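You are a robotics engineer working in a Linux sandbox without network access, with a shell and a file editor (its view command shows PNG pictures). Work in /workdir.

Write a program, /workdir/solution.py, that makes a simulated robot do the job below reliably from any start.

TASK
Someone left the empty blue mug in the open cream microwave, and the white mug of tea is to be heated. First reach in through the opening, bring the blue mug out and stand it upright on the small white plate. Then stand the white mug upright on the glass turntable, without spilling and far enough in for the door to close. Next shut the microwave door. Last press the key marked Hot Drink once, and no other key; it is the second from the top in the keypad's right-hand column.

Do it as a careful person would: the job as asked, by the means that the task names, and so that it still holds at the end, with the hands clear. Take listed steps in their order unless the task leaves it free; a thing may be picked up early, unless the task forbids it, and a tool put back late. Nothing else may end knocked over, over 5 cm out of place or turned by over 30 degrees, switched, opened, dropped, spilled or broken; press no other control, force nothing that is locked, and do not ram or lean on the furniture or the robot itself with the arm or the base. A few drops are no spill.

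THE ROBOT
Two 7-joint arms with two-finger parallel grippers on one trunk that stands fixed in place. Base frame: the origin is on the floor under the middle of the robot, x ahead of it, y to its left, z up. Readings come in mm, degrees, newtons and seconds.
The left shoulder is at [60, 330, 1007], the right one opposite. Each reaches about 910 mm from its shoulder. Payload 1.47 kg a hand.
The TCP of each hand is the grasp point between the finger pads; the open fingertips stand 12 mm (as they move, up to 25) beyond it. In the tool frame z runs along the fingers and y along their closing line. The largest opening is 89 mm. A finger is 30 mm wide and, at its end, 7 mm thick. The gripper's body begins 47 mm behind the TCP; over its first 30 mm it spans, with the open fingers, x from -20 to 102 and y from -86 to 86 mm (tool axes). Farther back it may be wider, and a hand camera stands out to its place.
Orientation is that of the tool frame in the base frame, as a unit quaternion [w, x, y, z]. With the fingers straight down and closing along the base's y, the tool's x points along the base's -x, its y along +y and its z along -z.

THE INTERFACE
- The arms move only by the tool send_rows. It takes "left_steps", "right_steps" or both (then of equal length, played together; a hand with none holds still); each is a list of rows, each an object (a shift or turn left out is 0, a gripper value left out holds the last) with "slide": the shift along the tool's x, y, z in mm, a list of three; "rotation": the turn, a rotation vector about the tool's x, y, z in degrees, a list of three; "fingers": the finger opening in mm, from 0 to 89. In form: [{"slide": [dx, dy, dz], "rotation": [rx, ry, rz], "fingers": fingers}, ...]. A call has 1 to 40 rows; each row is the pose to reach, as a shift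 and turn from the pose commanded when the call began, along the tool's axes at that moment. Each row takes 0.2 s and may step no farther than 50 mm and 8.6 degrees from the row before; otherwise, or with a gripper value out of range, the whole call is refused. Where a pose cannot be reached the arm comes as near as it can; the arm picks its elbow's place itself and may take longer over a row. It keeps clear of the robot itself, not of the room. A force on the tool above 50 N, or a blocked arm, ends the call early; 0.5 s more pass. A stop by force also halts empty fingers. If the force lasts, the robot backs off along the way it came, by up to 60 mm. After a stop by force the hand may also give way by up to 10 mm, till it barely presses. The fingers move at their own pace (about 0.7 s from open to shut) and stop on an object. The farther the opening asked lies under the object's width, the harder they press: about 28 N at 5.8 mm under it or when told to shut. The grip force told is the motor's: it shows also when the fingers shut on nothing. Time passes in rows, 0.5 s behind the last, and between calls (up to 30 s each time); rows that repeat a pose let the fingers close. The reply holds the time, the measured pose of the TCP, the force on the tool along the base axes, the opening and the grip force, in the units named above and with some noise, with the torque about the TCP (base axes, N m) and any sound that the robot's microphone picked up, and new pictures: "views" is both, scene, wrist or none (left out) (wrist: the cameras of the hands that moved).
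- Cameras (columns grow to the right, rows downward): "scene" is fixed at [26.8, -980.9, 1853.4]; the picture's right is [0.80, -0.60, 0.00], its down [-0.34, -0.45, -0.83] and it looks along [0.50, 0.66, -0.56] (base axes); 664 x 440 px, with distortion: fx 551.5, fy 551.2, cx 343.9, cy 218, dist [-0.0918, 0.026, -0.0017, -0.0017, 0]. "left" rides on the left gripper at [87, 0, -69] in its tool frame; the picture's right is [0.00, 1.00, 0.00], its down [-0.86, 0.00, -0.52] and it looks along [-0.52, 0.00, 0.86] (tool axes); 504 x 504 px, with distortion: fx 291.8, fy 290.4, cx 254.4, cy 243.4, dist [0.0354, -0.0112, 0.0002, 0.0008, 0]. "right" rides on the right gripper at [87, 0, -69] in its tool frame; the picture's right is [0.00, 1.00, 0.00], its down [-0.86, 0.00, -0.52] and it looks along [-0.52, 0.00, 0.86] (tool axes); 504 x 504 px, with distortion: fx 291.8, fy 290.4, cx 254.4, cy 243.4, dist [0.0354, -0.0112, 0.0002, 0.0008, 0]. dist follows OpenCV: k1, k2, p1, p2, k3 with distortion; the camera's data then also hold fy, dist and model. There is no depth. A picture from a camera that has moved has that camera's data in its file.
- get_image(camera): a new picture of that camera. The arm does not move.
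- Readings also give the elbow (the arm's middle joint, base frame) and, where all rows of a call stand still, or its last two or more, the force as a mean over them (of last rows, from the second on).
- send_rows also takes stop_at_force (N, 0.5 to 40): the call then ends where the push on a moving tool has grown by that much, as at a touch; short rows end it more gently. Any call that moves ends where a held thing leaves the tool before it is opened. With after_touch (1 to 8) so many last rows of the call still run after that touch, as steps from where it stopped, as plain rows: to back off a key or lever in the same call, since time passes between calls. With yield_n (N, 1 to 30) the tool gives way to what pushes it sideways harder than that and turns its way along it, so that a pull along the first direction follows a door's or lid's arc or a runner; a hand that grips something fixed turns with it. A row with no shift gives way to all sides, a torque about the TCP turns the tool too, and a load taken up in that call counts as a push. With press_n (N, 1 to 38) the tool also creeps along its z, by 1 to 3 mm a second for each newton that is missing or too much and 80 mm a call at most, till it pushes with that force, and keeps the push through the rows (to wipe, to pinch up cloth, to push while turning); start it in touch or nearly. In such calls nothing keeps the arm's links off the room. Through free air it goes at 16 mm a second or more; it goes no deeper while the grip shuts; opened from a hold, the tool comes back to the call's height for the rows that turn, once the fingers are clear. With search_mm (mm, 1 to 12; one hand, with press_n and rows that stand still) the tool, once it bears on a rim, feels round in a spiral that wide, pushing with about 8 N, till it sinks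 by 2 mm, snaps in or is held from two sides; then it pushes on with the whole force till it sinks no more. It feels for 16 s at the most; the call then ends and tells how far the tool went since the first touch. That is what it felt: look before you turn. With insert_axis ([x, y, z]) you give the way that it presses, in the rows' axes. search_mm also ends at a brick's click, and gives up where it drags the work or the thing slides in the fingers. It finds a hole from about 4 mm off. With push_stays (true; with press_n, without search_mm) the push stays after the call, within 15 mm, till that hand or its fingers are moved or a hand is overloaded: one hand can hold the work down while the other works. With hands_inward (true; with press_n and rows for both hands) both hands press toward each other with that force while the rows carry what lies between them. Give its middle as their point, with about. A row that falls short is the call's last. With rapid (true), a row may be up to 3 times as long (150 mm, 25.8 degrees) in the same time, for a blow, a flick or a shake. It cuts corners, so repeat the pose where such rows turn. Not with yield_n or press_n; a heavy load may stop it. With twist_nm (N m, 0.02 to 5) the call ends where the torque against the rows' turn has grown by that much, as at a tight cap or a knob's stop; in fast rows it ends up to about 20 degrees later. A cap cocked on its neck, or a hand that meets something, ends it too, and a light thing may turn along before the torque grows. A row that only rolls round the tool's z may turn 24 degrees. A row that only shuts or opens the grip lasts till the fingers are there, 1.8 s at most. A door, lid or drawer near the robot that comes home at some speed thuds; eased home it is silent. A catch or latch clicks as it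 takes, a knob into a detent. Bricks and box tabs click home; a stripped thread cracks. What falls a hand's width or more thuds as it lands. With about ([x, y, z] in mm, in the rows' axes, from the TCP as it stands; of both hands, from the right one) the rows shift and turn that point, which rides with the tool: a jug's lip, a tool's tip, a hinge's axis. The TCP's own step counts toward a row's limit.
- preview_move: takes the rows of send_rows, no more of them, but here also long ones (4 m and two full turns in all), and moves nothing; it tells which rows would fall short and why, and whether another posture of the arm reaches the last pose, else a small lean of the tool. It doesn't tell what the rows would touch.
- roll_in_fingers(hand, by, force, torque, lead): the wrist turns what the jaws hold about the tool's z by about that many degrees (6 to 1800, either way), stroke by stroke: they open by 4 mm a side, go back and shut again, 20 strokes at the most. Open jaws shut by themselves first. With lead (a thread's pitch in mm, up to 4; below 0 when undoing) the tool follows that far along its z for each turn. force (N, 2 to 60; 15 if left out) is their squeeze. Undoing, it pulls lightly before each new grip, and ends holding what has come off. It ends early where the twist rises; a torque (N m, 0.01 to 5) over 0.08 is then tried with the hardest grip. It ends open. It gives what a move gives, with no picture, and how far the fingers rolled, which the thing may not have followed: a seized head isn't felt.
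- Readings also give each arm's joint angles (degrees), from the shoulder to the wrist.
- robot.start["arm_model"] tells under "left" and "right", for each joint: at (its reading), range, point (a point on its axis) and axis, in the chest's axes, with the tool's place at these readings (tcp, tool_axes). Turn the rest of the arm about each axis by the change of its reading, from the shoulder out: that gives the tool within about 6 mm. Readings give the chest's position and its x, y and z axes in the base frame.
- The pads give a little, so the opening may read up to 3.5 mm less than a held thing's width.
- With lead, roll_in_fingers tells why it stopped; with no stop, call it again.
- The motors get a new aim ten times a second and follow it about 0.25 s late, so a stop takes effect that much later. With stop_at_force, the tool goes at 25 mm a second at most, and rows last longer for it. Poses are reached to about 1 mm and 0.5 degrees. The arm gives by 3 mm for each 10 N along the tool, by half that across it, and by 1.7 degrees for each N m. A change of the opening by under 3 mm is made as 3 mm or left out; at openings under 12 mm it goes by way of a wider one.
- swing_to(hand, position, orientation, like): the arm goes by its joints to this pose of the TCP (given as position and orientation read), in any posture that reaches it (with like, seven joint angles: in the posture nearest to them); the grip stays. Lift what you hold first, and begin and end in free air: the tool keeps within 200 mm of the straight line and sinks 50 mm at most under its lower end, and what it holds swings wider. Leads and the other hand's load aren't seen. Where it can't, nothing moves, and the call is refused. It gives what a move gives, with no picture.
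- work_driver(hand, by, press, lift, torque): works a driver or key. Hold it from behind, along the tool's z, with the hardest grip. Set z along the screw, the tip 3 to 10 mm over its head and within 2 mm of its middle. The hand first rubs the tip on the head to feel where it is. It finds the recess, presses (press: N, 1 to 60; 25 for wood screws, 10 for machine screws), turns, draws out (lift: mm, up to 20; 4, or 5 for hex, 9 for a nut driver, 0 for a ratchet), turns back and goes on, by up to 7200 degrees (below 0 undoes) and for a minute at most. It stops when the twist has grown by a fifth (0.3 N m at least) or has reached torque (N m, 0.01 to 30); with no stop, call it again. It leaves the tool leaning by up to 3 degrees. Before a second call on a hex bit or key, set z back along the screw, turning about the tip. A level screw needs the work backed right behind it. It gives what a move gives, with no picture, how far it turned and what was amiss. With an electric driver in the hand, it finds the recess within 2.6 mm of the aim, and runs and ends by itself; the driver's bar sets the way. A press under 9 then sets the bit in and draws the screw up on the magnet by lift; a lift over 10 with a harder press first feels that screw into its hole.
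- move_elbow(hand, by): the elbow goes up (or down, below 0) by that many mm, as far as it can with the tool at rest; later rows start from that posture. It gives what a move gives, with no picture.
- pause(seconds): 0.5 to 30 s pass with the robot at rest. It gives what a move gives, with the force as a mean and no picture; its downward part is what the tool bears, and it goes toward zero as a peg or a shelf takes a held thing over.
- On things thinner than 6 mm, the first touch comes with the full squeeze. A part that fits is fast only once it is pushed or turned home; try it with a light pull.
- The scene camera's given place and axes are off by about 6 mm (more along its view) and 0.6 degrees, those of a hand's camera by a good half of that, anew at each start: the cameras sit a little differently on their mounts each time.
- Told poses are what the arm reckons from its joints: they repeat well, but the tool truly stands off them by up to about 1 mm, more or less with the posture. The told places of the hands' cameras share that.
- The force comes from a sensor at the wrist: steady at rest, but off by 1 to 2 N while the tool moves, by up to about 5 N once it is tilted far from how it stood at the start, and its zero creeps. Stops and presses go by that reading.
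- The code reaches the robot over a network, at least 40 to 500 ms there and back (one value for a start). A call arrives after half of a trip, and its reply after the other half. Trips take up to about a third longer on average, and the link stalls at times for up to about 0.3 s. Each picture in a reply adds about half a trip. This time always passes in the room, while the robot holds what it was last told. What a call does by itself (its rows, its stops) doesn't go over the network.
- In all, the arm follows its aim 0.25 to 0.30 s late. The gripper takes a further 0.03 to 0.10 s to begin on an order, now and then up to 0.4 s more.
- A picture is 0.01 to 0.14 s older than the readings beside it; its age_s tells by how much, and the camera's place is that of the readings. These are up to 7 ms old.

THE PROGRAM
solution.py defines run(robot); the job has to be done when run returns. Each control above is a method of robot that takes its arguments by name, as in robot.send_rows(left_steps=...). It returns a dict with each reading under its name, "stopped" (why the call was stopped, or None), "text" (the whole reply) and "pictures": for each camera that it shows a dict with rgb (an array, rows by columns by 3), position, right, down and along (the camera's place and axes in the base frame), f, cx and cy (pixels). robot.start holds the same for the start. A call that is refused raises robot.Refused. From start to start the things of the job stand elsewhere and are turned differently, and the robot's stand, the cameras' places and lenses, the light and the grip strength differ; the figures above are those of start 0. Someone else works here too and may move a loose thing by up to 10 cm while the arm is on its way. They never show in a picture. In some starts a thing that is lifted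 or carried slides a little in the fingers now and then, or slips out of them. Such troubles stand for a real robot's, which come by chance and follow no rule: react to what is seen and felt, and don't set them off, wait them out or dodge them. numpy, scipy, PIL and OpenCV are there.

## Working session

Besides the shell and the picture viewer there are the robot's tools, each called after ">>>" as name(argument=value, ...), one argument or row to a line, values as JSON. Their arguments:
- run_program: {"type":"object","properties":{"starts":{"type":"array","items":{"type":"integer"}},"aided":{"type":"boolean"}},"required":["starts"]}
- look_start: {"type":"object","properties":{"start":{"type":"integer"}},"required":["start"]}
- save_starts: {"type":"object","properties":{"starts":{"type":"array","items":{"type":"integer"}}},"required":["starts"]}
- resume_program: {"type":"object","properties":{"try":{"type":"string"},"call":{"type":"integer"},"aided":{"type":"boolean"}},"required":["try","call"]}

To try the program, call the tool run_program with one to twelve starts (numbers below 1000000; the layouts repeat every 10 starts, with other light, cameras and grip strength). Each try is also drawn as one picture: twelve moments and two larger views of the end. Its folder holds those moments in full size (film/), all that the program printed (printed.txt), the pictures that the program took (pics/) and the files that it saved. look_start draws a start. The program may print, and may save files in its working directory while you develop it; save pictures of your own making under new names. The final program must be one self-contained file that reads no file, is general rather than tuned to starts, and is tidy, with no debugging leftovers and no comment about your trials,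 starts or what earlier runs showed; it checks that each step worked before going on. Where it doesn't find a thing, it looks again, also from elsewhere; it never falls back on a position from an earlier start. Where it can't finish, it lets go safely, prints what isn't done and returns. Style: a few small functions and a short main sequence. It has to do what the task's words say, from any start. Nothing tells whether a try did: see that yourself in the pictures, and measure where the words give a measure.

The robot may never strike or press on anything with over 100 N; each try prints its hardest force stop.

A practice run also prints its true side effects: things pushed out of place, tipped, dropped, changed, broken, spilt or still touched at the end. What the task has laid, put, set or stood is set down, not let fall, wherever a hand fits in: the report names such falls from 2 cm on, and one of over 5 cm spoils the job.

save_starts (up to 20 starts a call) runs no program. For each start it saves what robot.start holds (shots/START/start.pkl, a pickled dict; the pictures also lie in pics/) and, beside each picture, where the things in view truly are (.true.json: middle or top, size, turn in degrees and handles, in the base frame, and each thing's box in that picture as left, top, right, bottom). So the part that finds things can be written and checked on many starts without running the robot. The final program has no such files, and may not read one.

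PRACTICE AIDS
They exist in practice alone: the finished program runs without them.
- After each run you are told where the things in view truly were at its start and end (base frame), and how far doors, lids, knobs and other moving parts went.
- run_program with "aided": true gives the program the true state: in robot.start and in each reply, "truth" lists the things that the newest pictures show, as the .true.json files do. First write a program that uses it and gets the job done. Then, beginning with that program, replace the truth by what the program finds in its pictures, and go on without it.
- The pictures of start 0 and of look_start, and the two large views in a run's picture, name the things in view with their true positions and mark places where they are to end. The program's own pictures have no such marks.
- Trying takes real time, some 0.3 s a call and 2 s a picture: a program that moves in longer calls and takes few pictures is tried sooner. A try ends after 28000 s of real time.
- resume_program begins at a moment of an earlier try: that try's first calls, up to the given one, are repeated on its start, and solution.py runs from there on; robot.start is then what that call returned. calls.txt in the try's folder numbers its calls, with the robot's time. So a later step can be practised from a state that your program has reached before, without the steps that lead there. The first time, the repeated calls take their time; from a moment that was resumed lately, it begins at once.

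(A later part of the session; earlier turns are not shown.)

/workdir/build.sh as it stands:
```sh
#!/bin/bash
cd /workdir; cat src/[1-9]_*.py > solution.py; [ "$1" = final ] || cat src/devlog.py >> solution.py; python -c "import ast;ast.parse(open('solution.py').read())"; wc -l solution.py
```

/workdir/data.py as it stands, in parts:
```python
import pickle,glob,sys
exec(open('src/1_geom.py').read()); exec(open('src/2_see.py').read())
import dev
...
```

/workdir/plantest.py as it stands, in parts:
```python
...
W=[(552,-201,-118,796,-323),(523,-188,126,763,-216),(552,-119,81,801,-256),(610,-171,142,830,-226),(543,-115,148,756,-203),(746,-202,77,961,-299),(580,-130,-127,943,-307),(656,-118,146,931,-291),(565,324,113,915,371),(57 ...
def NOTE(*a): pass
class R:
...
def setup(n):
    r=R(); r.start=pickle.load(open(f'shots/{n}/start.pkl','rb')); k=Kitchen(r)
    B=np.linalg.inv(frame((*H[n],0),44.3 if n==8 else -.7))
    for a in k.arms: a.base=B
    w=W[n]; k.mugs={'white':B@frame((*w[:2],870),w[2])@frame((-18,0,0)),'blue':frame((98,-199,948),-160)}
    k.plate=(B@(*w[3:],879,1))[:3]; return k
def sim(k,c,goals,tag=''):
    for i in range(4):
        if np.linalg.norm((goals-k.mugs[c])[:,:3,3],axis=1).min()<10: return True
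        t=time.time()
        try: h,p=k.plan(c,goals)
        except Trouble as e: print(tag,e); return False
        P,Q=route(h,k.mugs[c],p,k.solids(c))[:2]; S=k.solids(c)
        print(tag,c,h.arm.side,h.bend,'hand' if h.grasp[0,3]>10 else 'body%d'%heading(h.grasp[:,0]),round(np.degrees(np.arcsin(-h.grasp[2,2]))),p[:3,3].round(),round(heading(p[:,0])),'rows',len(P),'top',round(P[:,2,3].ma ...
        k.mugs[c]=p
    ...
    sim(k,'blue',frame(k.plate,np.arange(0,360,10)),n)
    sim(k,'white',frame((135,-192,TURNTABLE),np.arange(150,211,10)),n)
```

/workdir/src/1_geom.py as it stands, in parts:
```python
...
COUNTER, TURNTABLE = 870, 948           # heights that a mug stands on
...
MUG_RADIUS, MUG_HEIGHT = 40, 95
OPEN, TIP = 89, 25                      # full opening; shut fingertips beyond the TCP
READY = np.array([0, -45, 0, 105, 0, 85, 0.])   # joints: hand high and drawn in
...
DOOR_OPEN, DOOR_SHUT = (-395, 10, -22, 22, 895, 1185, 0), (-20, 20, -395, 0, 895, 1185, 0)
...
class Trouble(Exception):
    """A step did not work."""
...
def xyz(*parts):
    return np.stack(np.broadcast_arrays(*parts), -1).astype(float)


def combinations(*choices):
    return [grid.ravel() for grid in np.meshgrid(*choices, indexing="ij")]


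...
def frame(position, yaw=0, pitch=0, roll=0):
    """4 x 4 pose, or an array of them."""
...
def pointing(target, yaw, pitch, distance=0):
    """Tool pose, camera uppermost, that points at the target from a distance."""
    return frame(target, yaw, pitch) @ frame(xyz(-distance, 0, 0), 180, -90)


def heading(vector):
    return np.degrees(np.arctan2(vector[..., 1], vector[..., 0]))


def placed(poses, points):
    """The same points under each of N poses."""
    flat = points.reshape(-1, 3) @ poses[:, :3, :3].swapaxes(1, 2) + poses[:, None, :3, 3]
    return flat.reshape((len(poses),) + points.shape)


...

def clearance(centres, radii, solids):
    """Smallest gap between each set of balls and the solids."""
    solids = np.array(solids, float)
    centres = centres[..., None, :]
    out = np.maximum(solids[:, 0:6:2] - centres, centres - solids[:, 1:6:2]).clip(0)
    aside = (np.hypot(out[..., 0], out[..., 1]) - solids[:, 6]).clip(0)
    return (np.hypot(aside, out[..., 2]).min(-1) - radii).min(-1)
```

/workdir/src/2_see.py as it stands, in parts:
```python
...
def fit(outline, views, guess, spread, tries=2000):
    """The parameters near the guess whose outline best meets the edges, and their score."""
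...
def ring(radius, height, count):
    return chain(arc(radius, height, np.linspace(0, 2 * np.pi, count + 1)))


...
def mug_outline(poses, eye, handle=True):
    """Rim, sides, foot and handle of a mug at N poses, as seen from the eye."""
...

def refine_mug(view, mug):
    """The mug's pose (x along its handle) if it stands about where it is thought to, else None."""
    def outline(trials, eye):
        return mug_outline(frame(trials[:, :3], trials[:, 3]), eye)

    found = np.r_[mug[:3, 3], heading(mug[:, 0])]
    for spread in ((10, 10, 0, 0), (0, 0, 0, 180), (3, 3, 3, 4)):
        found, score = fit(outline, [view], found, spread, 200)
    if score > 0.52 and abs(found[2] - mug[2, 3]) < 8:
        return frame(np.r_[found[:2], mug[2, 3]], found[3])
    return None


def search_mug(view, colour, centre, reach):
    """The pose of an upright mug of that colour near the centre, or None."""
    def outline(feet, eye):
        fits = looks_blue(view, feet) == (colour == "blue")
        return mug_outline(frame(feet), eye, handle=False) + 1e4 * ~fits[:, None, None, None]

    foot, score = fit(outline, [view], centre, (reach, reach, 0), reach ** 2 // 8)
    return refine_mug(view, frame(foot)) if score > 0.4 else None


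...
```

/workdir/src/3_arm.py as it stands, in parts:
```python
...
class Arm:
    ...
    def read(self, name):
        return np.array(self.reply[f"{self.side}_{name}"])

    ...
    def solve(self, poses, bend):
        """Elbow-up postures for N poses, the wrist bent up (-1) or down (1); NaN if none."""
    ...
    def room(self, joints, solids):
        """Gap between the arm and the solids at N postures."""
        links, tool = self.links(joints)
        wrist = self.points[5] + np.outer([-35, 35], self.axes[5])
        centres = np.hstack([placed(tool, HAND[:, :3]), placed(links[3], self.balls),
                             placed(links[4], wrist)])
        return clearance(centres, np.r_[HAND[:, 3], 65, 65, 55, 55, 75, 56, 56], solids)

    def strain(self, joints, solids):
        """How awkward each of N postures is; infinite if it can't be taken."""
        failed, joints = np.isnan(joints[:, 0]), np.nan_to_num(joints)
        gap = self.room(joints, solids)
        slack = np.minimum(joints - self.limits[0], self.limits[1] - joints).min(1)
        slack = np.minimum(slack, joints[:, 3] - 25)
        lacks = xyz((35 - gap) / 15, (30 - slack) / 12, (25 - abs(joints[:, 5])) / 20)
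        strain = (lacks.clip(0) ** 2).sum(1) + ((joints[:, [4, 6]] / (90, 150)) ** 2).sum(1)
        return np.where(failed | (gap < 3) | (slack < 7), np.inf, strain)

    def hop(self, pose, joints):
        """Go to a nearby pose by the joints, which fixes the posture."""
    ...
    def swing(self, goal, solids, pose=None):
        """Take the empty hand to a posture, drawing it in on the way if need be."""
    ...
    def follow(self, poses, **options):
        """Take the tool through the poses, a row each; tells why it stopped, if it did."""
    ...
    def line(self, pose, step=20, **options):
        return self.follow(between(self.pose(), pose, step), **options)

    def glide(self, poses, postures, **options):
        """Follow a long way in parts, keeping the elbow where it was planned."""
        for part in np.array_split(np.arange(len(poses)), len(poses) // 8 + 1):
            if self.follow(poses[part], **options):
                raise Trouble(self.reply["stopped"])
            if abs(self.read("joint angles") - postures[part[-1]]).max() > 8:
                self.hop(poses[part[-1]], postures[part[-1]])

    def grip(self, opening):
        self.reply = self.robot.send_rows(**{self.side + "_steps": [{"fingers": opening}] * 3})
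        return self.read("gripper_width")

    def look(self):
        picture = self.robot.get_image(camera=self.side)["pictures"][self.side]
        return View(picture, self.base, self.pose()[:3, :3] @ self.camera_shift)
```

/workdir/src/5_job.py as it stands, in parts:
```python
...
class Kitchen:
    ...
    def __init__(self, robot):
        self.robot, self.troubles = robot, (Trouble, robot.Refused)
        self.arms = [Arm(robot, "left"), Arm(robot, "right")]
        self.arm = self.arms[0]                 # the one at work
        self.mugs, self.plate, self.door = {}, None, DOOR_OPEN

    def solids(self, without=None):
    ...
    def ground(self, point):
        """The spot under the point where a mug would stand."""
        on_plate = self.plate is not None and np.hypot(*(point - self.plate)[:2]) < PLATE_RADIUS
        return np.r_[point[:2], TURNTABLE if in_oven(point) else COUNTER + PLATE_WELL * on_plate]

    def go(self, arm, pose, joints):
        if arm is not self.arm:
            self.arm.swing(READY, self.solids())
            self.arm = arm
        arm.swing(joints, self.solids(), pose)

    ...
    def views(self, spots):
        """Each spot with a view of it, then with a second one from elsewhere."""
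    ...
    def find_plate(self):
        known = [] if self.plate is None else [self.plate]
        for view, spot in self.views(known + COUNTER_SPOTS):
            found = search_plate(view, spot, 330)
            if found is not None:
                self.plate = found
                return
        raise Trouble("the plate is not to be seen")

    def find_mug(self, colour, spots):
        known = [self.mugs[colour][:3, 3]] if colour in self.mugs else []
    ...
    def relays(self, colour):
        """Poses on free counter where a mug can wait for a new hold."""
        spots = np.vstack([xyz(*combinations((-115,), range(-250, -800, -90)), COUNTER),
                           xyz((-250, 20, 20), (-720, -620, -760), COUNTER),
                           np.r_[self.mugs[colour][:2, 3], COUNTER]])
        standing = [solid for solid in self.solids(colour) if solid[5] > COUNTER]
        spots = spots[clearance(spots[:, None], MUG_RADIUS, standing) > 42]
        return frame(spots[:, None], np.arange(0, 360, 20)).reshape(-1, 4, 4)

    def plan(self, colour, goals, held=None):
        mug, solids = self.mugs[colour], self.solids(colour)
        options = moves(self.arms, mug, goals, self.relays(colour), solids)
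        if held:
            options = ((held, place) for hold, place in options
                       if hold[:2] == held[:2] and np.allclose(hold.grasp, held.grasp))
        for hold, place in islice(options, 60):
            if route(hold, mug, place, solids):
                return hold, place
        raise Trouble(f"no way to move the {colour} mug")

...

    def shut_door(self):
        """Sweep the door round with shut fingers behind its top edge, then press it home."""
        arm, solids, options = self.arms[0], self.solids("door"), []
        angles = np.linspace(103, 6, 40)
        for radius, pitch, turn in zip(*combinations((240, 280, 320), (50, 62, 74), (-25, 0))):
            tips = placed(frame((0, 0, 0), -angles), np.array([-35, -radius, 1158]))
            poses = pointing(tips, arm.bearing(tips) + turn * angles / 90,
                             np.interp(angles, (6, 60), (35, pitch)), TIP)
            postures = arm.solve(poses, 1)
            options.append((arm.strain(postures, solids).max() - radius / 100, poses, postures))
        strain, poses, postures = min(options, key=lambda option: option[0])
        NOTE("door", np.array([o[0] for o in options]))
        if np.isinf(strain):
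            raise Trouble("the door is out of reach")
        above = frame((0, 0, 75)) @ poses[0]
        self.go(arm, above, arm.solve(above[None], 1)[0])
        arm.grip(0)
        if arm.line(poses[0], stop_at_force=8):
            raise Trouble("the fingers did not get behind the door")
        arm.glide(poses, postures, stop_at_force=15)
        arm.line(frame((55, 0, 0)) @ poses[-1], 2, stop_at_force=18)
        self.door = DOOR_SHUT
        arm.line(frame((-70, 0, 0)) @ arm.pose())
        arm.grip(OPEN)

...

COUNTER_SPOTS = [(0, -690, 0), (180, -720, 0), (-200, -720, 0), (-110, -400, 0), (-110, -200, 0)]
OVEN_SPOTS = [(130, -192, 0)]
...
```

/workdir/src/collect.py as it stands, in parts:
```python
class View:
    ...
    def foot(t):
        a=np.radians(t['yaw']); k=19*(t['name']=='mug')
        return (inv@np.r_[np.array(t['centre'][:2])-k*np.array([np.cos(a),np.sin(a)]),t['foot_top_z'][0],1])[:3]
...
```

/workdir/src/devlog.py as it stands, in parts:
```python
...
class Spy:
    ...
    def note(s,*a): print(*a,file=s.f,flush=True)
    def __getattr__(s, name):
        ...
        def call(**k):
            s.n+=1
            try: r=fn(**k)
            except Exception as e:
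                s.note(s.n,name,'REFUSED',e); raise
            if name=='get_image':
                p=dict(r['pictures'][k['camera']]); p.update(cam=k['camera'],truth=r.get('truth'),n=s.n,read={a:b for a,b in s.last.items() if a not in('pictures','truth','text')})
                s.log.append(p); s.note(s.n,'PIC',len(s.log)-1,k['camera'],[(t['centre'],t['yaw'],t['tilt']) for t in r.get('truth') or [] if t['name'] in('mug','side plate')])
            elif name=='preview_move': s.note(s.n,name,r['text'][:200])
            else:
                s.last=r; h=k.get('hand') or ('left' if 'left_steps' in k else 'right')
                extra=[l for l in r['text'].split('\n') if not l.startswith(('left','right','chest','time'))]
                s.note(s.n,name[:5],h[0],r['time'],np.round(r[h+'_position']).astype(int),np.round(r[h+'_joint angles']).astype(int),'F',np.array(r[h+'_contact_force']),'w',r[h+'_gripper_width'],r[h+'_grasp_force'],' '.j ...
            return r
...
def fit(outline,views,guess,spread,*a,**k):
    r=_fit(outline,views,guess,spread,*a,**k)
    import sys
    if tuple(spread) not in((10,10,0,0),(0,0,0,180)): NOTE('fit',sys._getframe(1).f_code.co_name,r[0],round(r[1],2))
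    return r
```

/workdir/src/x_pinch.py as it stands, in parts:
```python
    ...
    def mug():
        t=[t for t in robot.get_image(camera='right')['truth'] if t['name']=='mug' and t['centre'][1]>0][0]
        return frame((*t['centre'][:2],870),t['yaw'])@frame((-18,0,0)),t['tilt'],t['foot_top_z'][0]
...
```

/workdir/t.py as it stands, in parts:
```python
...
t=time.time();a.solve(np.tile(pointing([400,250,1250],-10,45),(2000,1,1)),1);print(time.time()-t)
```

```bash
cd /workdir && python - <<'E'
s=open('src/2_see.py').read()
s=s.replace("FAINT","100").replace("HID","0.3")
a=s.index('def refine_mug'); b=s.index('def search_mug')
s=s[:a]+'''def refine_mug(view, mug, turn=25):
    """The mug's pose (x along its handle) if it stands about where it is thought to, else None."""
    def outline(trials, eye):
        return mug_outline(frame(trials[:, :3], trials[:, 3]), eye)

    found = np.r_[mug[:3, 3], heading(mug[:, 0])]
    for spread in ((10, 10, 0, 0), (0, 0, 0, turn), (3, 3, 3, 4)):
        found, score = fit(outline, [view], found, spread, 200)
    if score > 0.47 and abs(found[2] - mug[2, 3]) < 8:
        return frame(np.r_[found[:2], mug[2, 3]], found[3])
    return None


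def held_mug(view, mug):
    """An upright pose that is as low as the held mug now hangs, and how far the mug leans."""
    def poses(trials):
        return mug @ frame(trials[:, :3] + (0, 0, 60), 0, *trials.T[3:]) @ frame((0, 0, -60))

    found, score = fit(lambda trials, eye: mug_outline(poses(trials), eye), [view],
                       np.array([0, 0, -6, 0, 0]), (6, 4, 12, 10, 4))
    pose = poses(found[None])[0]
    lean = np.arccos(min(1, pose[2, 2]))
    return frame(pose[:3, 3] - (0, 0, 36 * lean), heading(pose[:, 0])), np.degrees(lean)


'''+s[b:]
s=s.replace("return refine_mug(view, frame(foot)) if","return refine_mug(view, frame(foot), 180) if")
open('src/2_see.py','w').write(s)
E
cat > src/4_plan.py <<'E'


# ---------------------------------------------------------------- planning

Hold = namedtuple("Hold", "arm bend grasp")     # grasp: the tool's pose in the mug's frame
UP = frame((0, 0, 15))                          # from standing to hovering
BACK = frame((0, 0, -75))                       # from a grasp to where the hand waits before it
MUG_HULL = np.vstack([ring(MUG_RADIUS + 12, z, 10)[:, 0] for z in (0, MUG_HEIGHT)] + [(85, 0, 30)])


def grasps():
    """Tool poses on a mug: round its body, and by the upper bend of its handle."""
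    from_above = pointing((0, 0, 74), *combinations((145, 180, 215, -35, 0, 35), (55, 72, 90)))
    from_the_side = pointing((0, 0, 60), *combinations((-35, 0, 35), (5, 11)), 2)
    pitch = np.array([0, 5, 10, 15, 20, 35])
    by_handle = pointing(xyz(72 - pitch / 15, 0, 57.3 + 0.42 * pitch), 180, pitch)
    return np.vstack([from_above, from_the_side, by_handle])


def in_oven(foot):
    return foot[0] > -40 and foot[1] > -380


def post(centre, height, radius):
    """An upright cylinder as a solid."""
    return (centre[0], centre[0], centre[1], centre[1], 0, height, radius)


def ways(start, end):
    """Ways for a hovering mug to go from one pose to another, the lowest first."""
    a, b = (np.r_[pose[:3, 3], heading(pose[:, 0])] for pose in (start, end))
    short = (b[3] - a[3] + 180) % 360 - 180
    for above, turn, front, detour in zip(*combinations(
            (18, 38, 65, 93, 122, 150), (short, short - 360 * np.sign(short)),
            (-88, -120), (False, True))):
        b[3] = a[3] + turn
        out, into = (np.r_[front, p[1:]] if in_oven(p) else p for p in (a, b))
        cruise = np.array([out, (out + into) / 2, into])
        cruise[:, 2] = COUNTER + above
        if detour:
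            cruise[1, :2] = front, -560         # round the microwave's corner
        corners = np.array([a, out, *cruise, into, b])
        counts = np.ceil(np.linalg.norm(np.diff(corners, axis=0) / (18, 18, 18, 6), axis=1))
        way = np.vstack([a] + [np.linspace(p, q, int(n) + 1)[1:]
                               for p, q, n in zip(corners, corners[1:], counts)])
        yield frame(way[:, :3], way[:, 3])


def route(hold, start, end, solids):
    """Tool poses and postures that carry the mug upright from start to end, or None."""
    for mugs in ways(start, end):
        gaps = clearance(placed(mugs, MUG_HULL), 0, solids)
        if gaps[2:].min(initial=8) < 8:
            continue
        postures = hold.arm.solve(mugs @ hold.grasp, hold.bend)
        strain = hold.arm.strain(postures, solids)
        smooth = abs(np.diff(postures, axis=0)).max(initial=0) < 25
        if smooth and strain.max() < min(12, max(strain[0], strain[-1]) + 2):
            return mugs @ hold.grasp, postures
    return None


def efforts(arms, places, solids, handle_cost):
    """Every hold, and what it costs to pick up or set down the mug with it at each place."""
    shapes, holds, table = grasps(), [], []
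    poses = (places @ shapes[:, None]).reshape(-1, 4, 4)
    for arm in arms:
        for bend in (-1, 1):
            strain = np.zeros(len(poses))
            for stage in (poses, UP @ poses, poses @ BACK):
                left = np.isfinite(strain)
                if left.any():
                    strain[left] += arm.strain(arm.solve(stage[left], bend), solids) / 2
            holds += [Hold(arm, bend, grasp) for grasp in shapes]
            table.append(strain.reshape(len(shapes), -1) + handle_cost * (shapes[:, :1, 3] > 50))
    return holds, np.vstack(table) + 2.5


def next_move(arms, mug, goals, relays, solids, handle_cost):
    """A hold and where to take the mug with it: to a goal, or to a relay for a better hold."""
    places = np.vstack([[mug], goals, relays])
    holds, effort = efforts(arms, places, solids, handle_cost)
    for _ in range(60):
        to_go = np.r_[np.inf, np.zeros(len(goals)), np.full(len(relays), np.inf)]
        for _ in range(3):
            to_go = np.minimum(to_go, (effort + (effort + to_go).min(1, keepdims=True)).min(0))
        if np.isinf(to_go[0]):
            break
        here, moves = 0, []
        while to_go[here] > 0:
            travel = np.linalg.norm((places - places[here]) * (0.1, 0, 0, 0.002), axis=(1, 2))
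            total = effort[:, [here]] + effort + to_go + travel
            hold, there = np.unravel_index(total.argmin(), total.shape)
            if not route(holds[hold], UP @ places[here], UP @ places[there], solids):
                effort[hold, [here, there]] += 0.5, 1.5
                NOTE("no route", holds[hold].arm.side, hold, places[here][:3, 3], places[there][:3, 3])
                break
            here = there
            moves.append((holds[hold], places[there]))
        else:
            return moves[0]
    raise Trouble("no way found to move the mug")
E
python - <<'E'
s=open('/workdir/plantest.py').read()
s=s.replace("k.plan(c,goals)","next_move(k.arms,k.mugs[c],goals,k.relays(c),k.solids(c),.5 if c=='blue' else 6)").replace("route(h,k.mugs[c],p,","route(h,UP@k.mugs[c],UP@p,").replace("def NOTE(*a): pass","def NOTE(*a): print('.',end='')")
open('/workdir/plantest.py','w').write(s)
E
export OMP_NUM_THREADS=1; (python plantest.py 01234 > /tmp/a.txt 2>&1 & python plantest.py 56789 > /tmp/b.txt 2>&1; wait); cat /tmp/a.txt /tmp/b.txt
```

```text
............................................................0 no way found to move the mug
0 no way found to move the mug
............................................................1 no way found to move the mug
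1 no way found to move the mug
............................................................2 no way found to move the mug
2 no way found to move the mug
............................................................3 no way found to move the mug
3 no way found to move the mug
............................................................4 no way found to move the mug
4 no way found to move the mug
............................................................5 no way found to move the mug
5 no way found to move the mug
............................................................6 no way found to move the mug
6 no way found to move the mug
............................................................7 no way found to move the mug
7 no way found to move the mug
............................................................8 no way found to move the mug
8 no way found to move the mug
............................................................9 no way found to move the mug
9 no way found to move the mug
```

```bash
cd /workdir && cat > t4.py <<'E'
__name__='x'; exec(open('plantest.py').read())
k=setup(0); S=k.solids('blue'); _r=route
def route(hold,a,b,solids):
    r=_r(hold,a,b,solids)
    if r is None:
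        print(hold.arm.side,hold.bend,hold.grasp[:3,3],hold.grasp[:3,2],a[:3,3],b[:3,3],heading(b[:,0]))
        for m in list(ways(a,b))[:2]:
            print(clearance(placed(m,MUG_HULL),0,solids)); q=hold.arm.solve(m@hold.grasp,hold.bend); print(hold.arm.strain(q,solids)); print(hold.arm.room(np.nan_to_num(q),solids))
        sys.exit()
    return r
sim(k,'blue',frame(k.plate,np.arange(0,360,10)))
E
python t4.py
```

```text
right 1 [ 0.  0. 74.] [-0.3  0.  -1. ] [-115. -520.  885.] [  71.5 -773.2  894. ] 180.0
[15.  18.  18.  18.  18.  18.  18.  18.  18.  18.  18.   5.3  0.   0.   0.   0.   0.   0.   0.   0.   0.   0.   4. ]
[0.6 0.6 1.7 2.8 3.4 3.  2.5 1.9 0.8 0.2 0.1 0.1 0.1 0.1 0.1 0.  0.  0.  0.  0.  0.  0.  0. ]
[27.2 27.2 17.6 11.   8.2  9.8 12.2 15.5 22.8 32.7 44.1 56.4 60.  57.  56.8 56.8 56.8 56.8 56.8 56.8 56.8 56.8 62.8]
[15.  18.  18.  18.  18.  18.  18.  18.  18.  18.  18.  15.1 14.6  0.   0.   0.   0.   0.   0.   0.   0.   0.   0.   4. ]
[0.6 0.6 1.3 2.1 2.8 3.  2.7 1.9 0.7 0.5 0.2 0.1 0.1 0.1 0.  0.  0.  0.  0.  0.  0.  0.  0.  0. ]
[27.2 27.2 20.  14.4 10.9  9.8 11.  15.4 23.2 25.2 30.6 39.5 50.6 60.9 57.3 56.8 56.8 56.8 56.8 56.8 56.8 56.8 56.8 62.8]
```

```bash
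cd /workdir && sed -i 's/gaps\[2:\]/gaps[1:-1]/' src/4_plan.py; export OMP_NUM_THREADS=1; (python plantest.py 01234 > /tmp/a.txt 2>&1 & python plantest.py 56789 > /tmp/b.txt 2>&1; wait); cat /tmp/a.txt /tmp/b.txt | sed 's/  */ /g'
```

```text
0 blue left -1 hand 10 [-115. -520. 870.] 140 rows 40 top 963 strain [1.5 0. ] 1.5 gap 21 5 s
0 blue right 1 body180 72 [ 71. -773. 879.] 180 rows 24 top 908 strain [0.6 0. ] 2.5 gap 12 6 s
0 white right 1 body180 90 [-115. -610. 870.] 140 rows 21 top 888 strain [0.1 0.1] 0.1 gap 57 6 s
0 white left -1 hand 5 [ 135. -192. 948.] 180 rows 46 top 963 strain [0. 2.2] 2.8 gap 13 6 s
1 blue left -1 hand 15 [ 88. -716. 879.] 140 rows 52 top 963 strain [3.4 1.3] 3.4 gap 9 4 s
1 white left -1 hand 5 [ 135. -192. 948.] 180 rows 51 top 963 strain [0.2 2.2] 2.3 gap 13 7 s
...........2 blue left -1 hand 10 [-250. -720. 870.] 140 rows 52 top 963 strain [1.3 0.2] 2.1 gap 21 8 s
.....2 blue right 1 body180 55 [ 126. -756. 879.] -170 rows 37 top 992 strain [0.7 0. ] 0.7 gap 46 8 s
2 white left 1 body-145 72 [-127. -639. 870.] 140 rows 13 top 888 strain [0. 0.1] 0.1 gap 74 7 s
2 white left 1 hand 5 [ 135. -192. 948.] 180 rows 45 top 963 strain [0.6 2.2] 2.2 gap 13 7 s
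3 blue left -1 hand 10 [-115. -520. 870.] 160 rows 38 top 963 strain [1.4 0.1] 1.4 gap 21 3 s
3 blue right -1 body-145 55 [ 55. -726. 879.] 150 rows 20 top 908 strain [0.1 0. ] 0.1 gap 37 5 s
3 white left 1 hand 5 [ 135. -192. 948.] 180 rows 50 top 963 strain [1.4 2.2] 2.2 gap 13 5 s
4 blue left -1 hand 10 [-250. -720. 870.] 140 rows 52 top 992 strain [1.3 0.2] 1.3 gap 21 5 s
4 blue right 1 body-145 72 [ 81. -703. 879.] 160 rows 33 top 992 strain [0.1 0. ] 0.1 gap 59 6 s
4 white left -1 hand 5 [ 135. -192. 948.] 180 rows 45 top 963 strain [0.6 2.2] 2.2 gap 13 8 s
5 blue left -1 hand 5 [-115. -520. 870.] 140 rows 40 top 963 strain [0.8 0. ] 1.1 gap 32 5 s
5 blue right 1 hand 35 [ 186. -698. 879.] -150 rows 40 top 1020 strain [1.1 0.6] 2.1 gap 29 6 s
5 white right 1 body-35 72 [-115. -610. 870.] 140 rows 15 top 888 strain [0.1 0.5] 0.5 gap 41 6 s
5 white left -1 hand 5 [ 135. -192. 948.] 180 rows 46 top 963 strain [0. 2.3] 2.3 gap 13 7 s
.6 blue right -1 hand 10 [-115. -250. 870.] -140 rows 24 top 963 strain [1.7 0. ] 1.7 gap 21 5 s
6 blue right -1 hand 20 [ 268. -705. 879.] 180 rows 53 top 992 strain [0. 0.] 0.7 gap 40 6 s
6 white right 1 body180 55 [-115. -610. 870.] 140 rows 21 top 888 strain [0.6 0.6] 0.6 gap 27 7 s
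6 white left -1 hand 5 [ 135. -192. 948.] -170 rows 46 top 963 strain [0.1 2.6] 2.9 gap 12 8 s
7 blue left -1 hand 10 [-115. -340. 870.] 180 rows 28 top 963 strain [1.9 0.3] 1.9 gap 21 4 s
7 blue right -1 hand 20 [ 155. -690. 879.] 180 rows 42 top 992 strain [0.9 0. ] 1.3 gap 34 5 s
7 white left -1 hand 5 [ 135. -192. 948.] 180 rows 40 top 963 strain [0. 2.3] 2.3 gap 13 7 s
8 blue left -1 hand 15 [ 135. -784. 879.] 160 rows 59 top 992 strain [3.3 1.4] 4.1 gap 9 5 s
.......................8 white left 1 body180 72 [-115. -340. 870.] -160 rows 31 top 888 strain [0.4 0.2] 1.2 gap 19 33 s
....................8 white left -1 hand 5 [ 135. -192. 948.] -150 rows 32 top 963 strain [3.8 3.5] 4.4 gap 9 29 s
9 blue left -1 hand 10 [-250. -720. 870.] 140 rows 52 top 963 strain [1.3 0.2] 2.1 gap 21 6 s
9 blue right 1 hand 35 [ 260. -764. 879.] 150 rows 37 top 935 strain [1.1 0.7] 1.6 gap 25 7 s
..9 white right 1 body180 72 [-101. -574. 870.] 160 rows 21 top 888 strain [0.3 0.2] 0.4 gap 26 10 s
9 white left -1 hand 5 [ 135. -192. 948.] 180 rows 41 top 963 strain [0.9 2.2] 2.2 gap 13 9 s
```

```bash
cd /workdir && sed -i 's/xyz((-250, 20, 20), (-720, -620, -760), COUNTER)/xyz(10, (-620, -720, -820), COUNTER)/; s/range(-250, -800, -90)/range(-250, -850, -80)/' src/5_job.py && sed -i 's/frame((135,-192,TURNTABLE),np.arange(150,211,10))/frame((125,-192,TURNTABLE),np.arange(0,360,10))/' plantest.py; export OMP_NUM_THREADS=1; (python plantest.py 01234 > /tmp/a.txt 2>&1 & python plantest.py 56789 > /tmp/b.txt 2>&1; wait); cat /tmp/a.txt /tmp/b.txt | sed 's/  */ /g'
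```

```text
0 blue left -1 hand 10 [-115. -490. 870.] 160 rows 36 top 963 strain [1.5 0.1] 1.5 gap 21 5 s
0 blue right -1 body-145 55 [ 71. -773. 879.] 150 rows 24 top 908 strain [0.3 0. ] 0.7 gap 24 6 s
.0 white right 1 body145 90 [-166. -638. 870.] -80 rows 11 top 888 strain [0. 0.1] 0.1 gap 74 10 s
.0 white left -1 body35 5 [ 125. -192. 948.] -30 rows 47 top 963 strain [0. 3.2] 3.2 gap 9 9 s
1 blue left -1 hand 15 [ 88. -716. 879.] 140 rows 52 top 963 strain [3.4 1.3] 3.4 gap 9 5 s
1 white right 1 body-35 90 [-115. -570. 870.] 0 rows 27 top 888 strain [0.3 0.2] 0.3 gap 36 8 s
1 white left 1 body-35 5 [ 125. -192. 948.] 30 rows 43 top 963 strain [0.2 3.1] 3.5 gap 9 7 s
..2 blue left -1 hand 10 [-115. -410. 870.] 180 rows 32 top 963 strain [1.3 1.2] 1.5 gap 21 5 s
..2 blue right 1 body-145 55 [ 126. -756. 879.] 150 rows 39 top 992 strain [0.2 0. ] 0.3 gap 27 5 s
2 white right 1 body0 90 [-127. -639. 870.] -40 rows 25 top 888 strain [0.2 0.2] 0.2 gap 64 7 s
2 white left 1 body0 5 [ 125. -192. 948.] 0 rows 47 top 963 strain [0. 3.1] 3.5 gap 9 7 s
3 blue left -1 hand 10 [-115. -490. 870.] 160 rows 36 top 963 strain [1.4 0. ] 1.4 gap 21 5 s
3 blue right -1 body-145 55 [ 55. -726. 879.] 150 rows 22 top 908 strain [0.1 0. ] 0.8 gap 22 6 s
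3 white right 1 body-35 90 [-115. -570. 870.] 0 rows 29 top 888 strain [0.4 0.2] 0.4 gap 36 7 s
3 white left -1 body-35 5 [ 125. -192. 948.] 30 rows 43 top 963 strain [0. 3.1] 3.1 gap 9 6 s
4 blue left -1 hand 10 [-115. -410. 870.] 180 rows 32 top 963 strain [1.3 1.2] 1.5 gap 21 5 s
4 blue right -1 body-145 72 [ 81. -703. 879.] 160 rows 36 top 992 strain [0.2 0. ] 0.8 gap 22 5 s
4 white right 1 body145 90 [-118. -627. 870.] -40 rows 33 top 888 strain [0.4 0.3] 0.4 gap 49 8 s
4 white left -1 body0 5 [ 125. -192. 948.] 0 rows 47 top 963 strain [0. 3.1] 3.5 gap 9 7 s
5 blue left -1 hand 5 [-115. -490. 870.] 140 rows 38 top 963 strain [0.8 0.1] 1.1 gap 32 6 s
5 blue right 1 hand 35 [ 186. -698. 879.] -150 rows 42 top 1020 strain [1.1 0.6] 2.1 gap 59 7 s
5 white right 1 body-35 72 [-115. -570. 870.] 0 rows 17 top 888 strain [0.1 0.2] 0.2 gap 47 7 s
5 white left -1 body-35 5 [ 125. -192. 948.] 40 rows 45 top 963 strain [0. 3.5] 3.5 gap 9 8 s
.6 blue right -1 hand 10 [-115. -250. 870.] -140 rows 24 top 963 strain [1.7 0. ] 1.7 gap 21 6 s
6 blue right -1 hand 20 [ 268. -705. 879.] 180 rows 53 top 992 strain [0. 0.] 0.7 gap 40 7 s
6 white right 1 body180 55 [-115. -570. 870.] -60 rows 15 top 888 strain [0.6 0.8] 0.8 gap 28 9 s
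6 white left -1 body35 5 [ 125. -192. 948.] -30 rows 41 top 963 strain [0.3 3.2] 3.2 gap 9 10 s
7 blue left -1 hand 10 [-115. -250. 870.] -160 rows 22 top 963 strain [1.9 0.9] 1.9 gap 21 4 s
7 blue right -1 hand 20 [ 155. -690. 879.] 180 rows 47 top 992 strain [0.4 0. ] 0.9 gap 34 5 s
..7 white right 1 body180 72 [-115. -570. 870.] -60 rows 29 top 888 strain [0.2 0.6] 1.5 gap 17 9 s
7 white left -1 body35 5 [ 125. -192. 948.] -30 rows 41 top 963 strain [0.3 3.5] 3.5 gap 9 8 s
8 blue left -1 hand 15 [ 135. -784. 879.] 160 rows 59 top 992 strain [3.3 1.4] 4.1 gap 9 4 s
.................8 white left 1 body-35 5 [ 125. -192. 948.] 70 rows 43 top 963 strain [1.5 5.8] 5.8 gap 9 25 s
9 blue right 1 hand 15 [ 260. -764. 879.] 170 rows 64 top 992 strain [7.1 2.9] 7.1 gap 9 6 s
9 white left 1 body0 90 [-115. -570. 870.] -60 rows 11 top 888 strain [0.2 0.1] 0.2 gap 31 10 s
9 white left -1 body35 5 [ 125. -192. 948.] -40 rows 41 top 963 strain [0.2 3.1] 3.1 gap 9 10 s
```

```bash
cd /workdir && python - <<'E'
s=open('src/4_plan.py').read()
s=s.replace("pointing((0, 0, 60), *combinations((-35, 0, 35), (5, 11)), 2)","pointing((0, 0, 51), *combinations((-35, 0, 35), (4, 10)), 2)")
open('src/4_plan.py','w').write(s)
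s=open('src/3_arm.py').read()
s=s.replace("lacks = xyz((35 - gap) / 15, (30 - slack) / 12, (25 - abs(joints[:, 5])) / 20)","lacks = xyz((35 - gap) / 15, (15 - gap) / 4, (30 - slack) / 12, 1.25 - abs(joints[:, 5]) / 20)")
a=s.index("    def glide"); b=s.index("    def grip")
s=s[:a]+'''    def glide(self, poses, posture, **options):
        """Follow part of a planned way, then bring the elbow back if it has strayed."""
        if self.follow(poses, **options):
            raise Trouble(self.reply["stopped"])
        if abs(self.read("joint angles") - posture).max() > 10:
            self.hop(poses[-1], posture)

'''+s[b:]
s=s.replace('[{"fingers": opening}] * 3','[{"fingers": opening}]')
open('src/3_arm.py','w').write(s)
s=open('src/1_geom.py').read()
s=s.replace('''def clearance(''','''def stretches(count):
    """The rows of a long way, in runs of a few."""
    return np.array_split(np.arange(count), count // 9 + 1)


def clearance(''')
open('src/1_geom.py','w').write(s)
s=open('src/5_job.py').read()
a=s.index("    def plan("); b=s.index("    def shut_door")
s=s[:a]+'''    def sight(self, colour):
        """Bring the mug's pose up to date from where the hand is; tells how far off it was."""
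        view, expected = self.arm.look(), self.mugs[colour]
        mug = refine_mug(view, expected)
        if mug is None:
            self.find_mug(colour, OVEN_SPOTS + COUNTER_SPOTS)
            return np.inf
        self.mugs[colour] = mug
        return np.linalg.norm((mug - expected) @ (50, 0, 0, 1))

    def pick(self, colour, hold):
        arm, grasp = hold.arm, self.mugs[colour] @ hold.grasp
        arm.line(grasp @ BACK)
        if arm.line(grasp, 10, stop_at_force=6):
            raise Trouble("the hand met something on its way to the mug")
        width = arm.grip(0)
        if not (10 < width < 15.5 or 72 < width < 83):
            raise Trouble("the fingers did not close squarely on the mug")
        if arm.line(UP @ grasp, 5, stop_at_force=12):
            raise Trouble("the mug did not come up")

    def hanging(self, colour, hold):
        """See how the mug hangs: the hold as it now is, whether the mug leans, and the view."""
        view, tool = hold.arm.look(), hold.arm.pose()
        expected = tool @ np.linalg.inv(hold.grasp)
        mug, lean = held_mug(view, expected)
        NOTE("hang", (mug - expected)[:3, 3], round(lean, 1))
        if np.linalg.norm((mug - expected)[:3, 3]) > 6:
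            hold = hold._replace(grasp=np.linalg.inv(mug) @ tool)
        return hold, lean > 7, view

    def carry(self, colour, place):
        """Take the held mug over the place, or over free counter if it needs a new hold."""
        arm, places = self.hold.arm, [place]
        for _ in range(8):
            mug = arm.pose() @ np.linalg.inv(self.hold.grasp)
            relays = sorted(self.relays(colour), key=lambda relay: apart(relay, mug))
            for place in places + relays[:12]:
                way = route(self.hold, mug, UP @ place, self.solids(colour))
                if way:
                    break
            else:
                raise Trouble("no way on with the mug")
            for rows in stretches(len(way[0])):
                poses, hold = way[0][rows], self.hold
                tight = any(map(in_oven, (poses @ np.linalg.inv(hold.grasp))[:, :3, 3]))
                arm.glide(poses, way[1][rows[-1]], **({"stop_at_force": 10} if tight else {}))
                self.hold, leans, view = self.hanging(colour, hold)
                if self.hold is not hold:
                    places = places * (not leans)
                    break
            else:
                return
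        raise Trouble("the mug keeps slipping")

    def put_down(self, colour):
        """Lower what the hand holds until it stands, let go and draw back."""
        arm = self.hold.arm
        mug = arm.pose() @ np.linalg.inv(self.hold.grasp)
        self.mugs[colour] = frame(self.ground(mug[:3, 3]), heading(mug[:, 0]))
        if 8 < arm.read("gripper_width") < 85:
            below = frame((0, 0, self.mugs[colour][2, 3] - mug[2, 3] - 12)) @ arm.pose()
            arm.line(below, 3, stop_at_force=5)
        arm.grip(OPEN)
        arm.line(arm.pose() @ BACK, 15)

    def bring(self, colour, goals, handle_cost):
        """Move a mug, in as many holds as it takes, until it is seen standing at its goal."""
        for _ in range(10):
            mug = self.mugs[colour]
            if np.linalg.norm((goals() - mug)[:, :3, 3], axis=1).min() < 18:
                return
            self.hold, place = next_move(self.arms, mug, goals(), self.relays(colour),
                                         self.solids(colour), handle_cost)
            arm, bend, grasp = self.hold
            NOTE("plan", colour, arm.side, bend, grasp[:3, 3], grasp[:3, 2], place[:3, 3], heading(place[:, 0]))
            waiting = mug @ grasp @ BACK
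            self.go(arm, waiting, arm.solve(waiting[None], bend)[0])
            if self.sight(colour) > 20:
                continue
            try:
                self.pick(colour, self.hold)
                self.carry(colour, place)
            except self.troubles as trouble:
                print("Taking a new hold:", trouble)
            self.put_down(colour)
            self.sight(colour)
        raise Trouble(f"the {colour} mug does not stay where it belongs")

    def blue_to_plate(self):
        self.bring("blue", lambda: frame(self.plate, np.arange(0, 360, 10)), 0.5)

    def white_to_turntable(self):
        self.bring("white", lambda: frame((130, -192, TURNTABLE), np.arange(0, 360, 10)), 6)

'''+s[b:]
s=s.replace("        arm.glide(poses, postures, stop_at_force=15)\n","        for rows in stretches(len(poses)):\n            arm.glide(poses[rows], postures[rows[-1]], stop_at_force=15)\n")
s=s.replace("self.mugs, self.plate, self.door = {}, None, DOOR_OPEN","self.mugs, self.plate, self.door, self.hold = {}, None, DOOR_OPEN, None")
s=s.replace('''            if found is not None:
                found = search_mug(view, colour, self.ground(found[:3, 3]), 30)
''','''            if found is not None:
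                if not in_oven(spot) and np.linalg.norm(found[:3, 3] - spot) > 70:
                    self.mugs[colour] = found
                    view = next(self.views([found[:3, 3]]))[0]
                found = search_mug(view, colour, self.ground(found[:3, 3]), 30)
''')
s=s.replace("COUNTER_SPOTS = [(0, -690, 0), (180, -720, 0), (-200, -720, 0), (-110, -400, 0), (-110, -200, 0)]","COUNTER_SPOTS = [(-130, -610, 0), (160, -730, 0), (-200, -780, 0), (-110, -400, 0), (-110, -200, 0)]")
s=s.replace("self.views(known + COUNTER_SPOTS)","self.views(known + COUNTER_SPOTS[1:] + COUNTER_SPOTS[:1])")
s=s.replace('''            self.arm.swing(READY, self.solids())
            middle''','''            middle''')
open('src/5_job.py','w').write(s)
s=open('src/4_plan.py').read()
s=s.replace('''            travel = np.linalg.norm((places - places[here]) * (0.1, 0, 0, 0.002), axis=(1, 2))
            total = effort[:, [here]] + effort + to_go + travel
''','''            total = effort[:, [here]] + effort + to_go + apart(places, places[here]) / 500
''').replace('''def post(''','''def apart(poses, pose):
    """How far a mug has to go between poses, counting its turn too."""
    return np.linalg.norm((poses - pose) * (60, 0, 0, 1), axis=(-2, -1))


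def post(''')
open('src/4_plan.py','w').write(s)
s=open('src/devlog.py').read()
s=s.replace("s.log.append(p); s.note(s.n,'PIC',len(s.log)-1,k['camera'],[(t['centre'],t['yaw'],t['tilt']) for t in r.get('truth') or [] if t['name'] in('mug','side plate')])",
"s.log.append(p); T=[(t['name'][0],*map(int,t['centre']),int(t['yaw']),t['tilt']) for t in r.get('truth') or [] if t['name'] in('mug','side plate')]; s.note(s.n,'PIC',len(s.log)-1,k['camera'][0],*[t for t in T if t not in s.seen]); s.seen|=set(T)").replace("s.n=0","s.n=0; s.seen=set()")
s=s.replace("not in((10,10,0,0),(0,0,0,180))","not in((10,10,0,0),(0,0,0,180),(0,0,0,25))")
open('src/devlog.py','w').write(s)
E
./build.sh
```

```text
851 solution.py
```

>>> run_program(
  starts=[7,19,8],
  aided=true,
)

```text
start 7: the program ran to its end; ended at 64 s after 30 calls; force stops 0; side effects: none; picture: runs/011_start7/film.png
truly, at the start (base frame, mm): mug middle [863.0, 194.0, 996.0], turned -160.0 degrees; side plate middle [931.0, -291.0, 880.0], turned -130.0 degrees; mug middle [656.0, -118.0, 917.0], turned 146.0 degrees; microwave door middle [587.0, 397.0, 1039.0], turned to 90.0 degrees (shut 0.0, open 100.0); hot drink key middle [764.0, -67.0, 1068.0], slid to -0.0 (shut 0.0, open 1.0); reheat key middle [764.0, -67.0, 1094.0], slid to -0.0 (shut 0.0, open 1.0); power level key middle [765.0, -30.0, 1096.0], slid to -0.0 (shut 0.0, open 1.0); three key middle [764.0, -44.0, 1076.0], slid to -0.0 (shut 0.0, open 1.0); two key middle [765.0, -30.0, 1076.0], slid to -0.0 (shut 0.0, open 1.0); one key middle [765.0, -16.0, 1076.0], slid to -0.0 (shut 0.0, open 1.0); six key middle [764.0, -44.0, 1056.0], slid to -0.0 (shut 0.0, open 1.0); soup key middle [764.0, -67.0, 1045.0],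 slid to -0.0 (shut 0.0, open 1.0); five key middle [765.0, -30.0, 1056.0], slid to -0.0 (shut 0.0, open 1.0); four key middle [765.0, -16.0, 1056.0], slid to -0.0 (shut 0.0, open 1.0); nine key middle [764.0, -44.0, 1035.0], slid to -0.0 (shut 0.0, open 1.0); baked potato key middle [764.0, -67.0, 1023.0], slid to -0.0 (shut 0.0, open 1.0)
truly, at the end (base frame, mm): mug middle [863.0, 194.0, 996.0], turned -160.0 degrees; side plate middle [931.0, -291.0, 880.0], turned -130.0 degrees; mug middle [656.0, -118.0, 917.0], turned 146.0 degrees; microwave door middle [587.0, 397.0, 1039.0], turned to 90.0 degrees (shut 0.0, open 100.0); hot drink key middle [764.0, -67.0, 1068.0], slid to -0.0 (shut 0.0, open 1.0)
truly, parts that move: microwave door turns from 0 (shut) to 100 (open) degrees: 90 at the start, 90 to 90 on the way, 90 at the end; hot drink key slides from 0 (shut) to 1 (open) mm: -0 at the start, -0 to -0 on the way, -0 at the end; reheat key slides from 0 (shut) to 1 (open) mm: -0 at the start, -0 to -0 on the way, -0 at the end; power level key slides from 0 (shut) to 1 (open) mm: -0 at the start, -0 to -0 on the way, -0 at the end; three key slides from 0 (shut) to 1 (open) mm: -0 at the start, -0 to -0 on the way, -0 at the end; two key slides from 0 (shut) to 1 (open) mm: -0 at the start, -0 to -0 on the way, -0 at the end; one key slides from 0 (shut) to 1 (open) mm: -0 at the start, -0 to -0 on the way, -0 at the end; six key slides from 0 (shut) to 1 (open) mm: -0 at the start, -0 to -0 on the way, -0 at the end
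Not done: no free way for the left arm

start 19: the program ran to its end; ended at 259 s after 127 calls; force stops 0; side effects: none; picture: runs/011_start19/film.png
truly, at the start (base frame, mm): mug middle [763.0, 294.0, 996.0], turned -160.0 degrees; side plate middle [935.0, -266.0, 880.0], turned -176.0 degrees; mug middle [574.0, -90.0, 917.0], turned -97.0 degrees; microwave door middle [487.0, 497.0, 1039.0], turned to 90.0 degrees (shut 0.0, open 100.0); hot drink key middle [664.0, 33.0, 1068.0], slid to -0.0 (shut 0.0, open 1.0); reheat key middle [664.0, 33.0, 1094.0], slid to -0.0 (shut 0.0, open 1.0); power level key middle [665.0, 70.0, 1096.0], slid to -0.0 (shut 0.0, open 1.0); three key middle [664.0, 56.0, 1076.0], slid to -0.0 (shut 0.0, open 1.0); two key middle [665.0, 70.0, 1076.0], slid to -0.0 (shut 0.0, open 1.0); soup key middle [664.0, 33.0, 1045.0], slid to -0.0 (shut 0.0, open 1.0); six key middle [664.0, 56.0, 1056.0], slid to -0.0 (shut 0.0, open 1.0); one key middle [665.0, 84.0, 1076.0], slid to -0.0 (shut 0.0, open 1.0); five key middle [665.0, 70.0, 1056.0], slid to -0.0 (shut 0.0, open 1.0); nine key middle [664.0, 56.0, 1035.0], slid to -0.0 (shut 0.0, open 1.0); four key middle [665.0, 84.0, 1056.0], slid to -0.0 (shut 0.0, open 1.0); baked potato key middle [664.0, 33.0, 1023.0], slid to -0.0 (shut 0.0, open 1.0)
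truly, at the end (base frame, mm): mug middle [922.0, -261.0, 924.0], turned 153.0 degrees; side plate middle [935.0, -266.0, 880.0], turned -176.0 degrees; mug middle [577.0, -84.0, 917.0], turned -46.0 degrees; microwave door middle [487.0, 497.0, 1039.0], turned to 90.0 degrees (shut 0.0, open 100.0); melt key middle [664.0, 33.0, 931.0], slid to -0.0 (shut 0.0, open 1.0); steam veg key middle [664.0, 33.0, 954.0], slid to -0.0 (shut 0.0, open 1.0); oats key middle [664.0, 33.0, 977.0], slid to -0.0 (shut 0.0, open 1.0); start key middle [665.0, 70.0, 951.0], slid to -0.0 (shut 0.0, open 1.0); stop key middle [665.0, 70.0, 930.0], slid to -0.0 (shut 0.0, open 1.0); keep warm key middle [665.0, 59.0, 972.0], slid to -0.0 (shut 0.0, open 1.0); add thirty seconds key middle [665.0, 80.0, 972.0], slid to -0.0 (shut 0.0, open 1.0); ready meal key middle [664.0, 33.0, 1000.0], slid to -0.0 (shut 0.0, open 1.0); defrost key middle [665.0, 70.0, 992.0], slid to -0.0 (shut 0.0, open 1.0); clock key middle [664.0, 56.0, 1014.0], slid to -0.0 (shut 0.0, open 1.0); baked potato key middle [664.0, 33.0, 1023.0], slid to -0.0 (shut 0.0, open 1.0); soup key middle [664.0, 33.0, 1045.0], slid to -0.0 (shut 0.0, open 1.0)
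truly, parts that move: microwave door turns from 0 (shut) to 100 (open) degrees: 90 at the start, 90 to 90 on the way, 90 at the end; hot drink key slides from 0 (shut) to 1 (open) mm: -0 at the start, -0 to -0 on the way, -0 at the end; reheat key slides from 0 (shut) to 1 (open) mm: -0 at the start, -0 to -0 on the way, -0 at the end; power level key slides from 0 (shut) to 1 (open) mm: -0 at the start, -0 to -0 on the way, -0 at the end; three key slides from 0 (shut) to 1 (open) mm: -0 at the start, -0 to -0 on the way, -0 at the end; two key slides from 0 (shut) to 1 (open) mm: -0 at the start, -0 to -0 on the way, -0 at the end; soup key slides from 0 (shut) to 1 (open) mm: -0 at the start, -0 to -0 on the way, -0 at the end; six key slides from 0 (shut) to 1 (open) mm: -0 at the start, -0 to -0 on the way, -0 at the end
Taking a new hold: it found no way there; nothing moved
Taking a new hold: the hand met something on its way to the mug
Taking a new hold: the hand met something on its way to the mug
Not done: no free way for the left arm

start 8: the program ran to its end; ended at 48 s after 19 calls; force stops 0; side effects: none; picture: runs/011_start8/film.png
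truly, at the start (base frame, mm): mug middle [473.0, 747.0, 996.0], turned -115.0 degrees; side plate middle [915.0, 371.0, 880.0], turned -114.0 degrees; mug middle [565.0, 324.0, 917.0], turned 113.0 degrees; microwave door middle [134.0, 696.0, 1039.0], turned to 90.0 degrees (shut 0.0, open 100.0); hot drink key middle [588.0, 493.0, 1068.0], slid to -0.0 (shut 0.0, open 1.0)
truly, at the end (base frame, mm): mug middle [473.0, 747.0, 996.0], turned -115.0 degrees; side plate middle [915.0, 371.0, 880.0], turned -114.0 degrees; mug middle [565.0, 324.0, 917.0], turned 113.0 degrees; microwave door middle [134.0, 696.0, 1039.0], turned to 90.0 degrees (shut 0.0, open 100.0); hot drink key middle [588.0, 493.0, 1068.0], slid to -0.0 (shut 0.0, open 1.0); reheat key middle [588.0, 493.0, 1094.0], slid to -0.0 (shut 0.0, open 1.0); power level key middle [562.0, 519.0, 1096.0], slid to -0.0 (shut 0.0, open 1.0); oats key middle [588.0, 493.0, 977.0], slid to -0.0 (shut 0.0, open 1.0); steam veg key middle [588.0, 493.0, 954.0], slid to -0.0 (shut 0.0, open 1.0); defrost key middle [562.0, 519.0, 992.0], slid to -0.0 (shut 0.0, open 1.0); melt key middle [588.0, 493.0, 931.0], slid to -0.0 (shut 0.0, open 1.0); start key middle [562.0, 519.0, 951.0], slid to -0.0 (shut 0.0, open 1.0); stop key middle [562.0, 519.0, 930.0], slid to -0.0 (shut 0.0, open 1.0); microwave middle [552.0, 773.0, 1024.0], turned -46.0 degrees
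truly, parts that move: microwave door turns from 0 (shut) to 100 (open) degrees: 90 at the start, 90 to 90 on the way, 90 at the end; hot drink key slides from 0 (shut) to 1 (open) mm: -0 at the start, -0 to -0 on the way, -0 at the end; power level key slides from 0 (shut) to 1 (open) mm: -0 at the start, -0 to -0 on the way, -0 at the end; one key slides from 0 (shut) to 1 (open) mm: -0 at the start, -0 to -0 on the way, -0 at the end; two key slides from 0 (shut) to 1 (open) mm: -0 at the start, -0 to -0 on the way, -0 at the end; three key slides from 0 (shut) to 1 (open) mm: -0 at the start, -0 to -0 on the way, -0 at the end; four key slides from 0 (shut) to 1 (open) mm: -0 at the start, -0 to -0 on the way, -0 at the end; reheat key slides from 0 (shut) to 1 (open) mm: -0 at the start, -0 to -0 on the way, -0 at the end
Not done: no free way for the left arm
```

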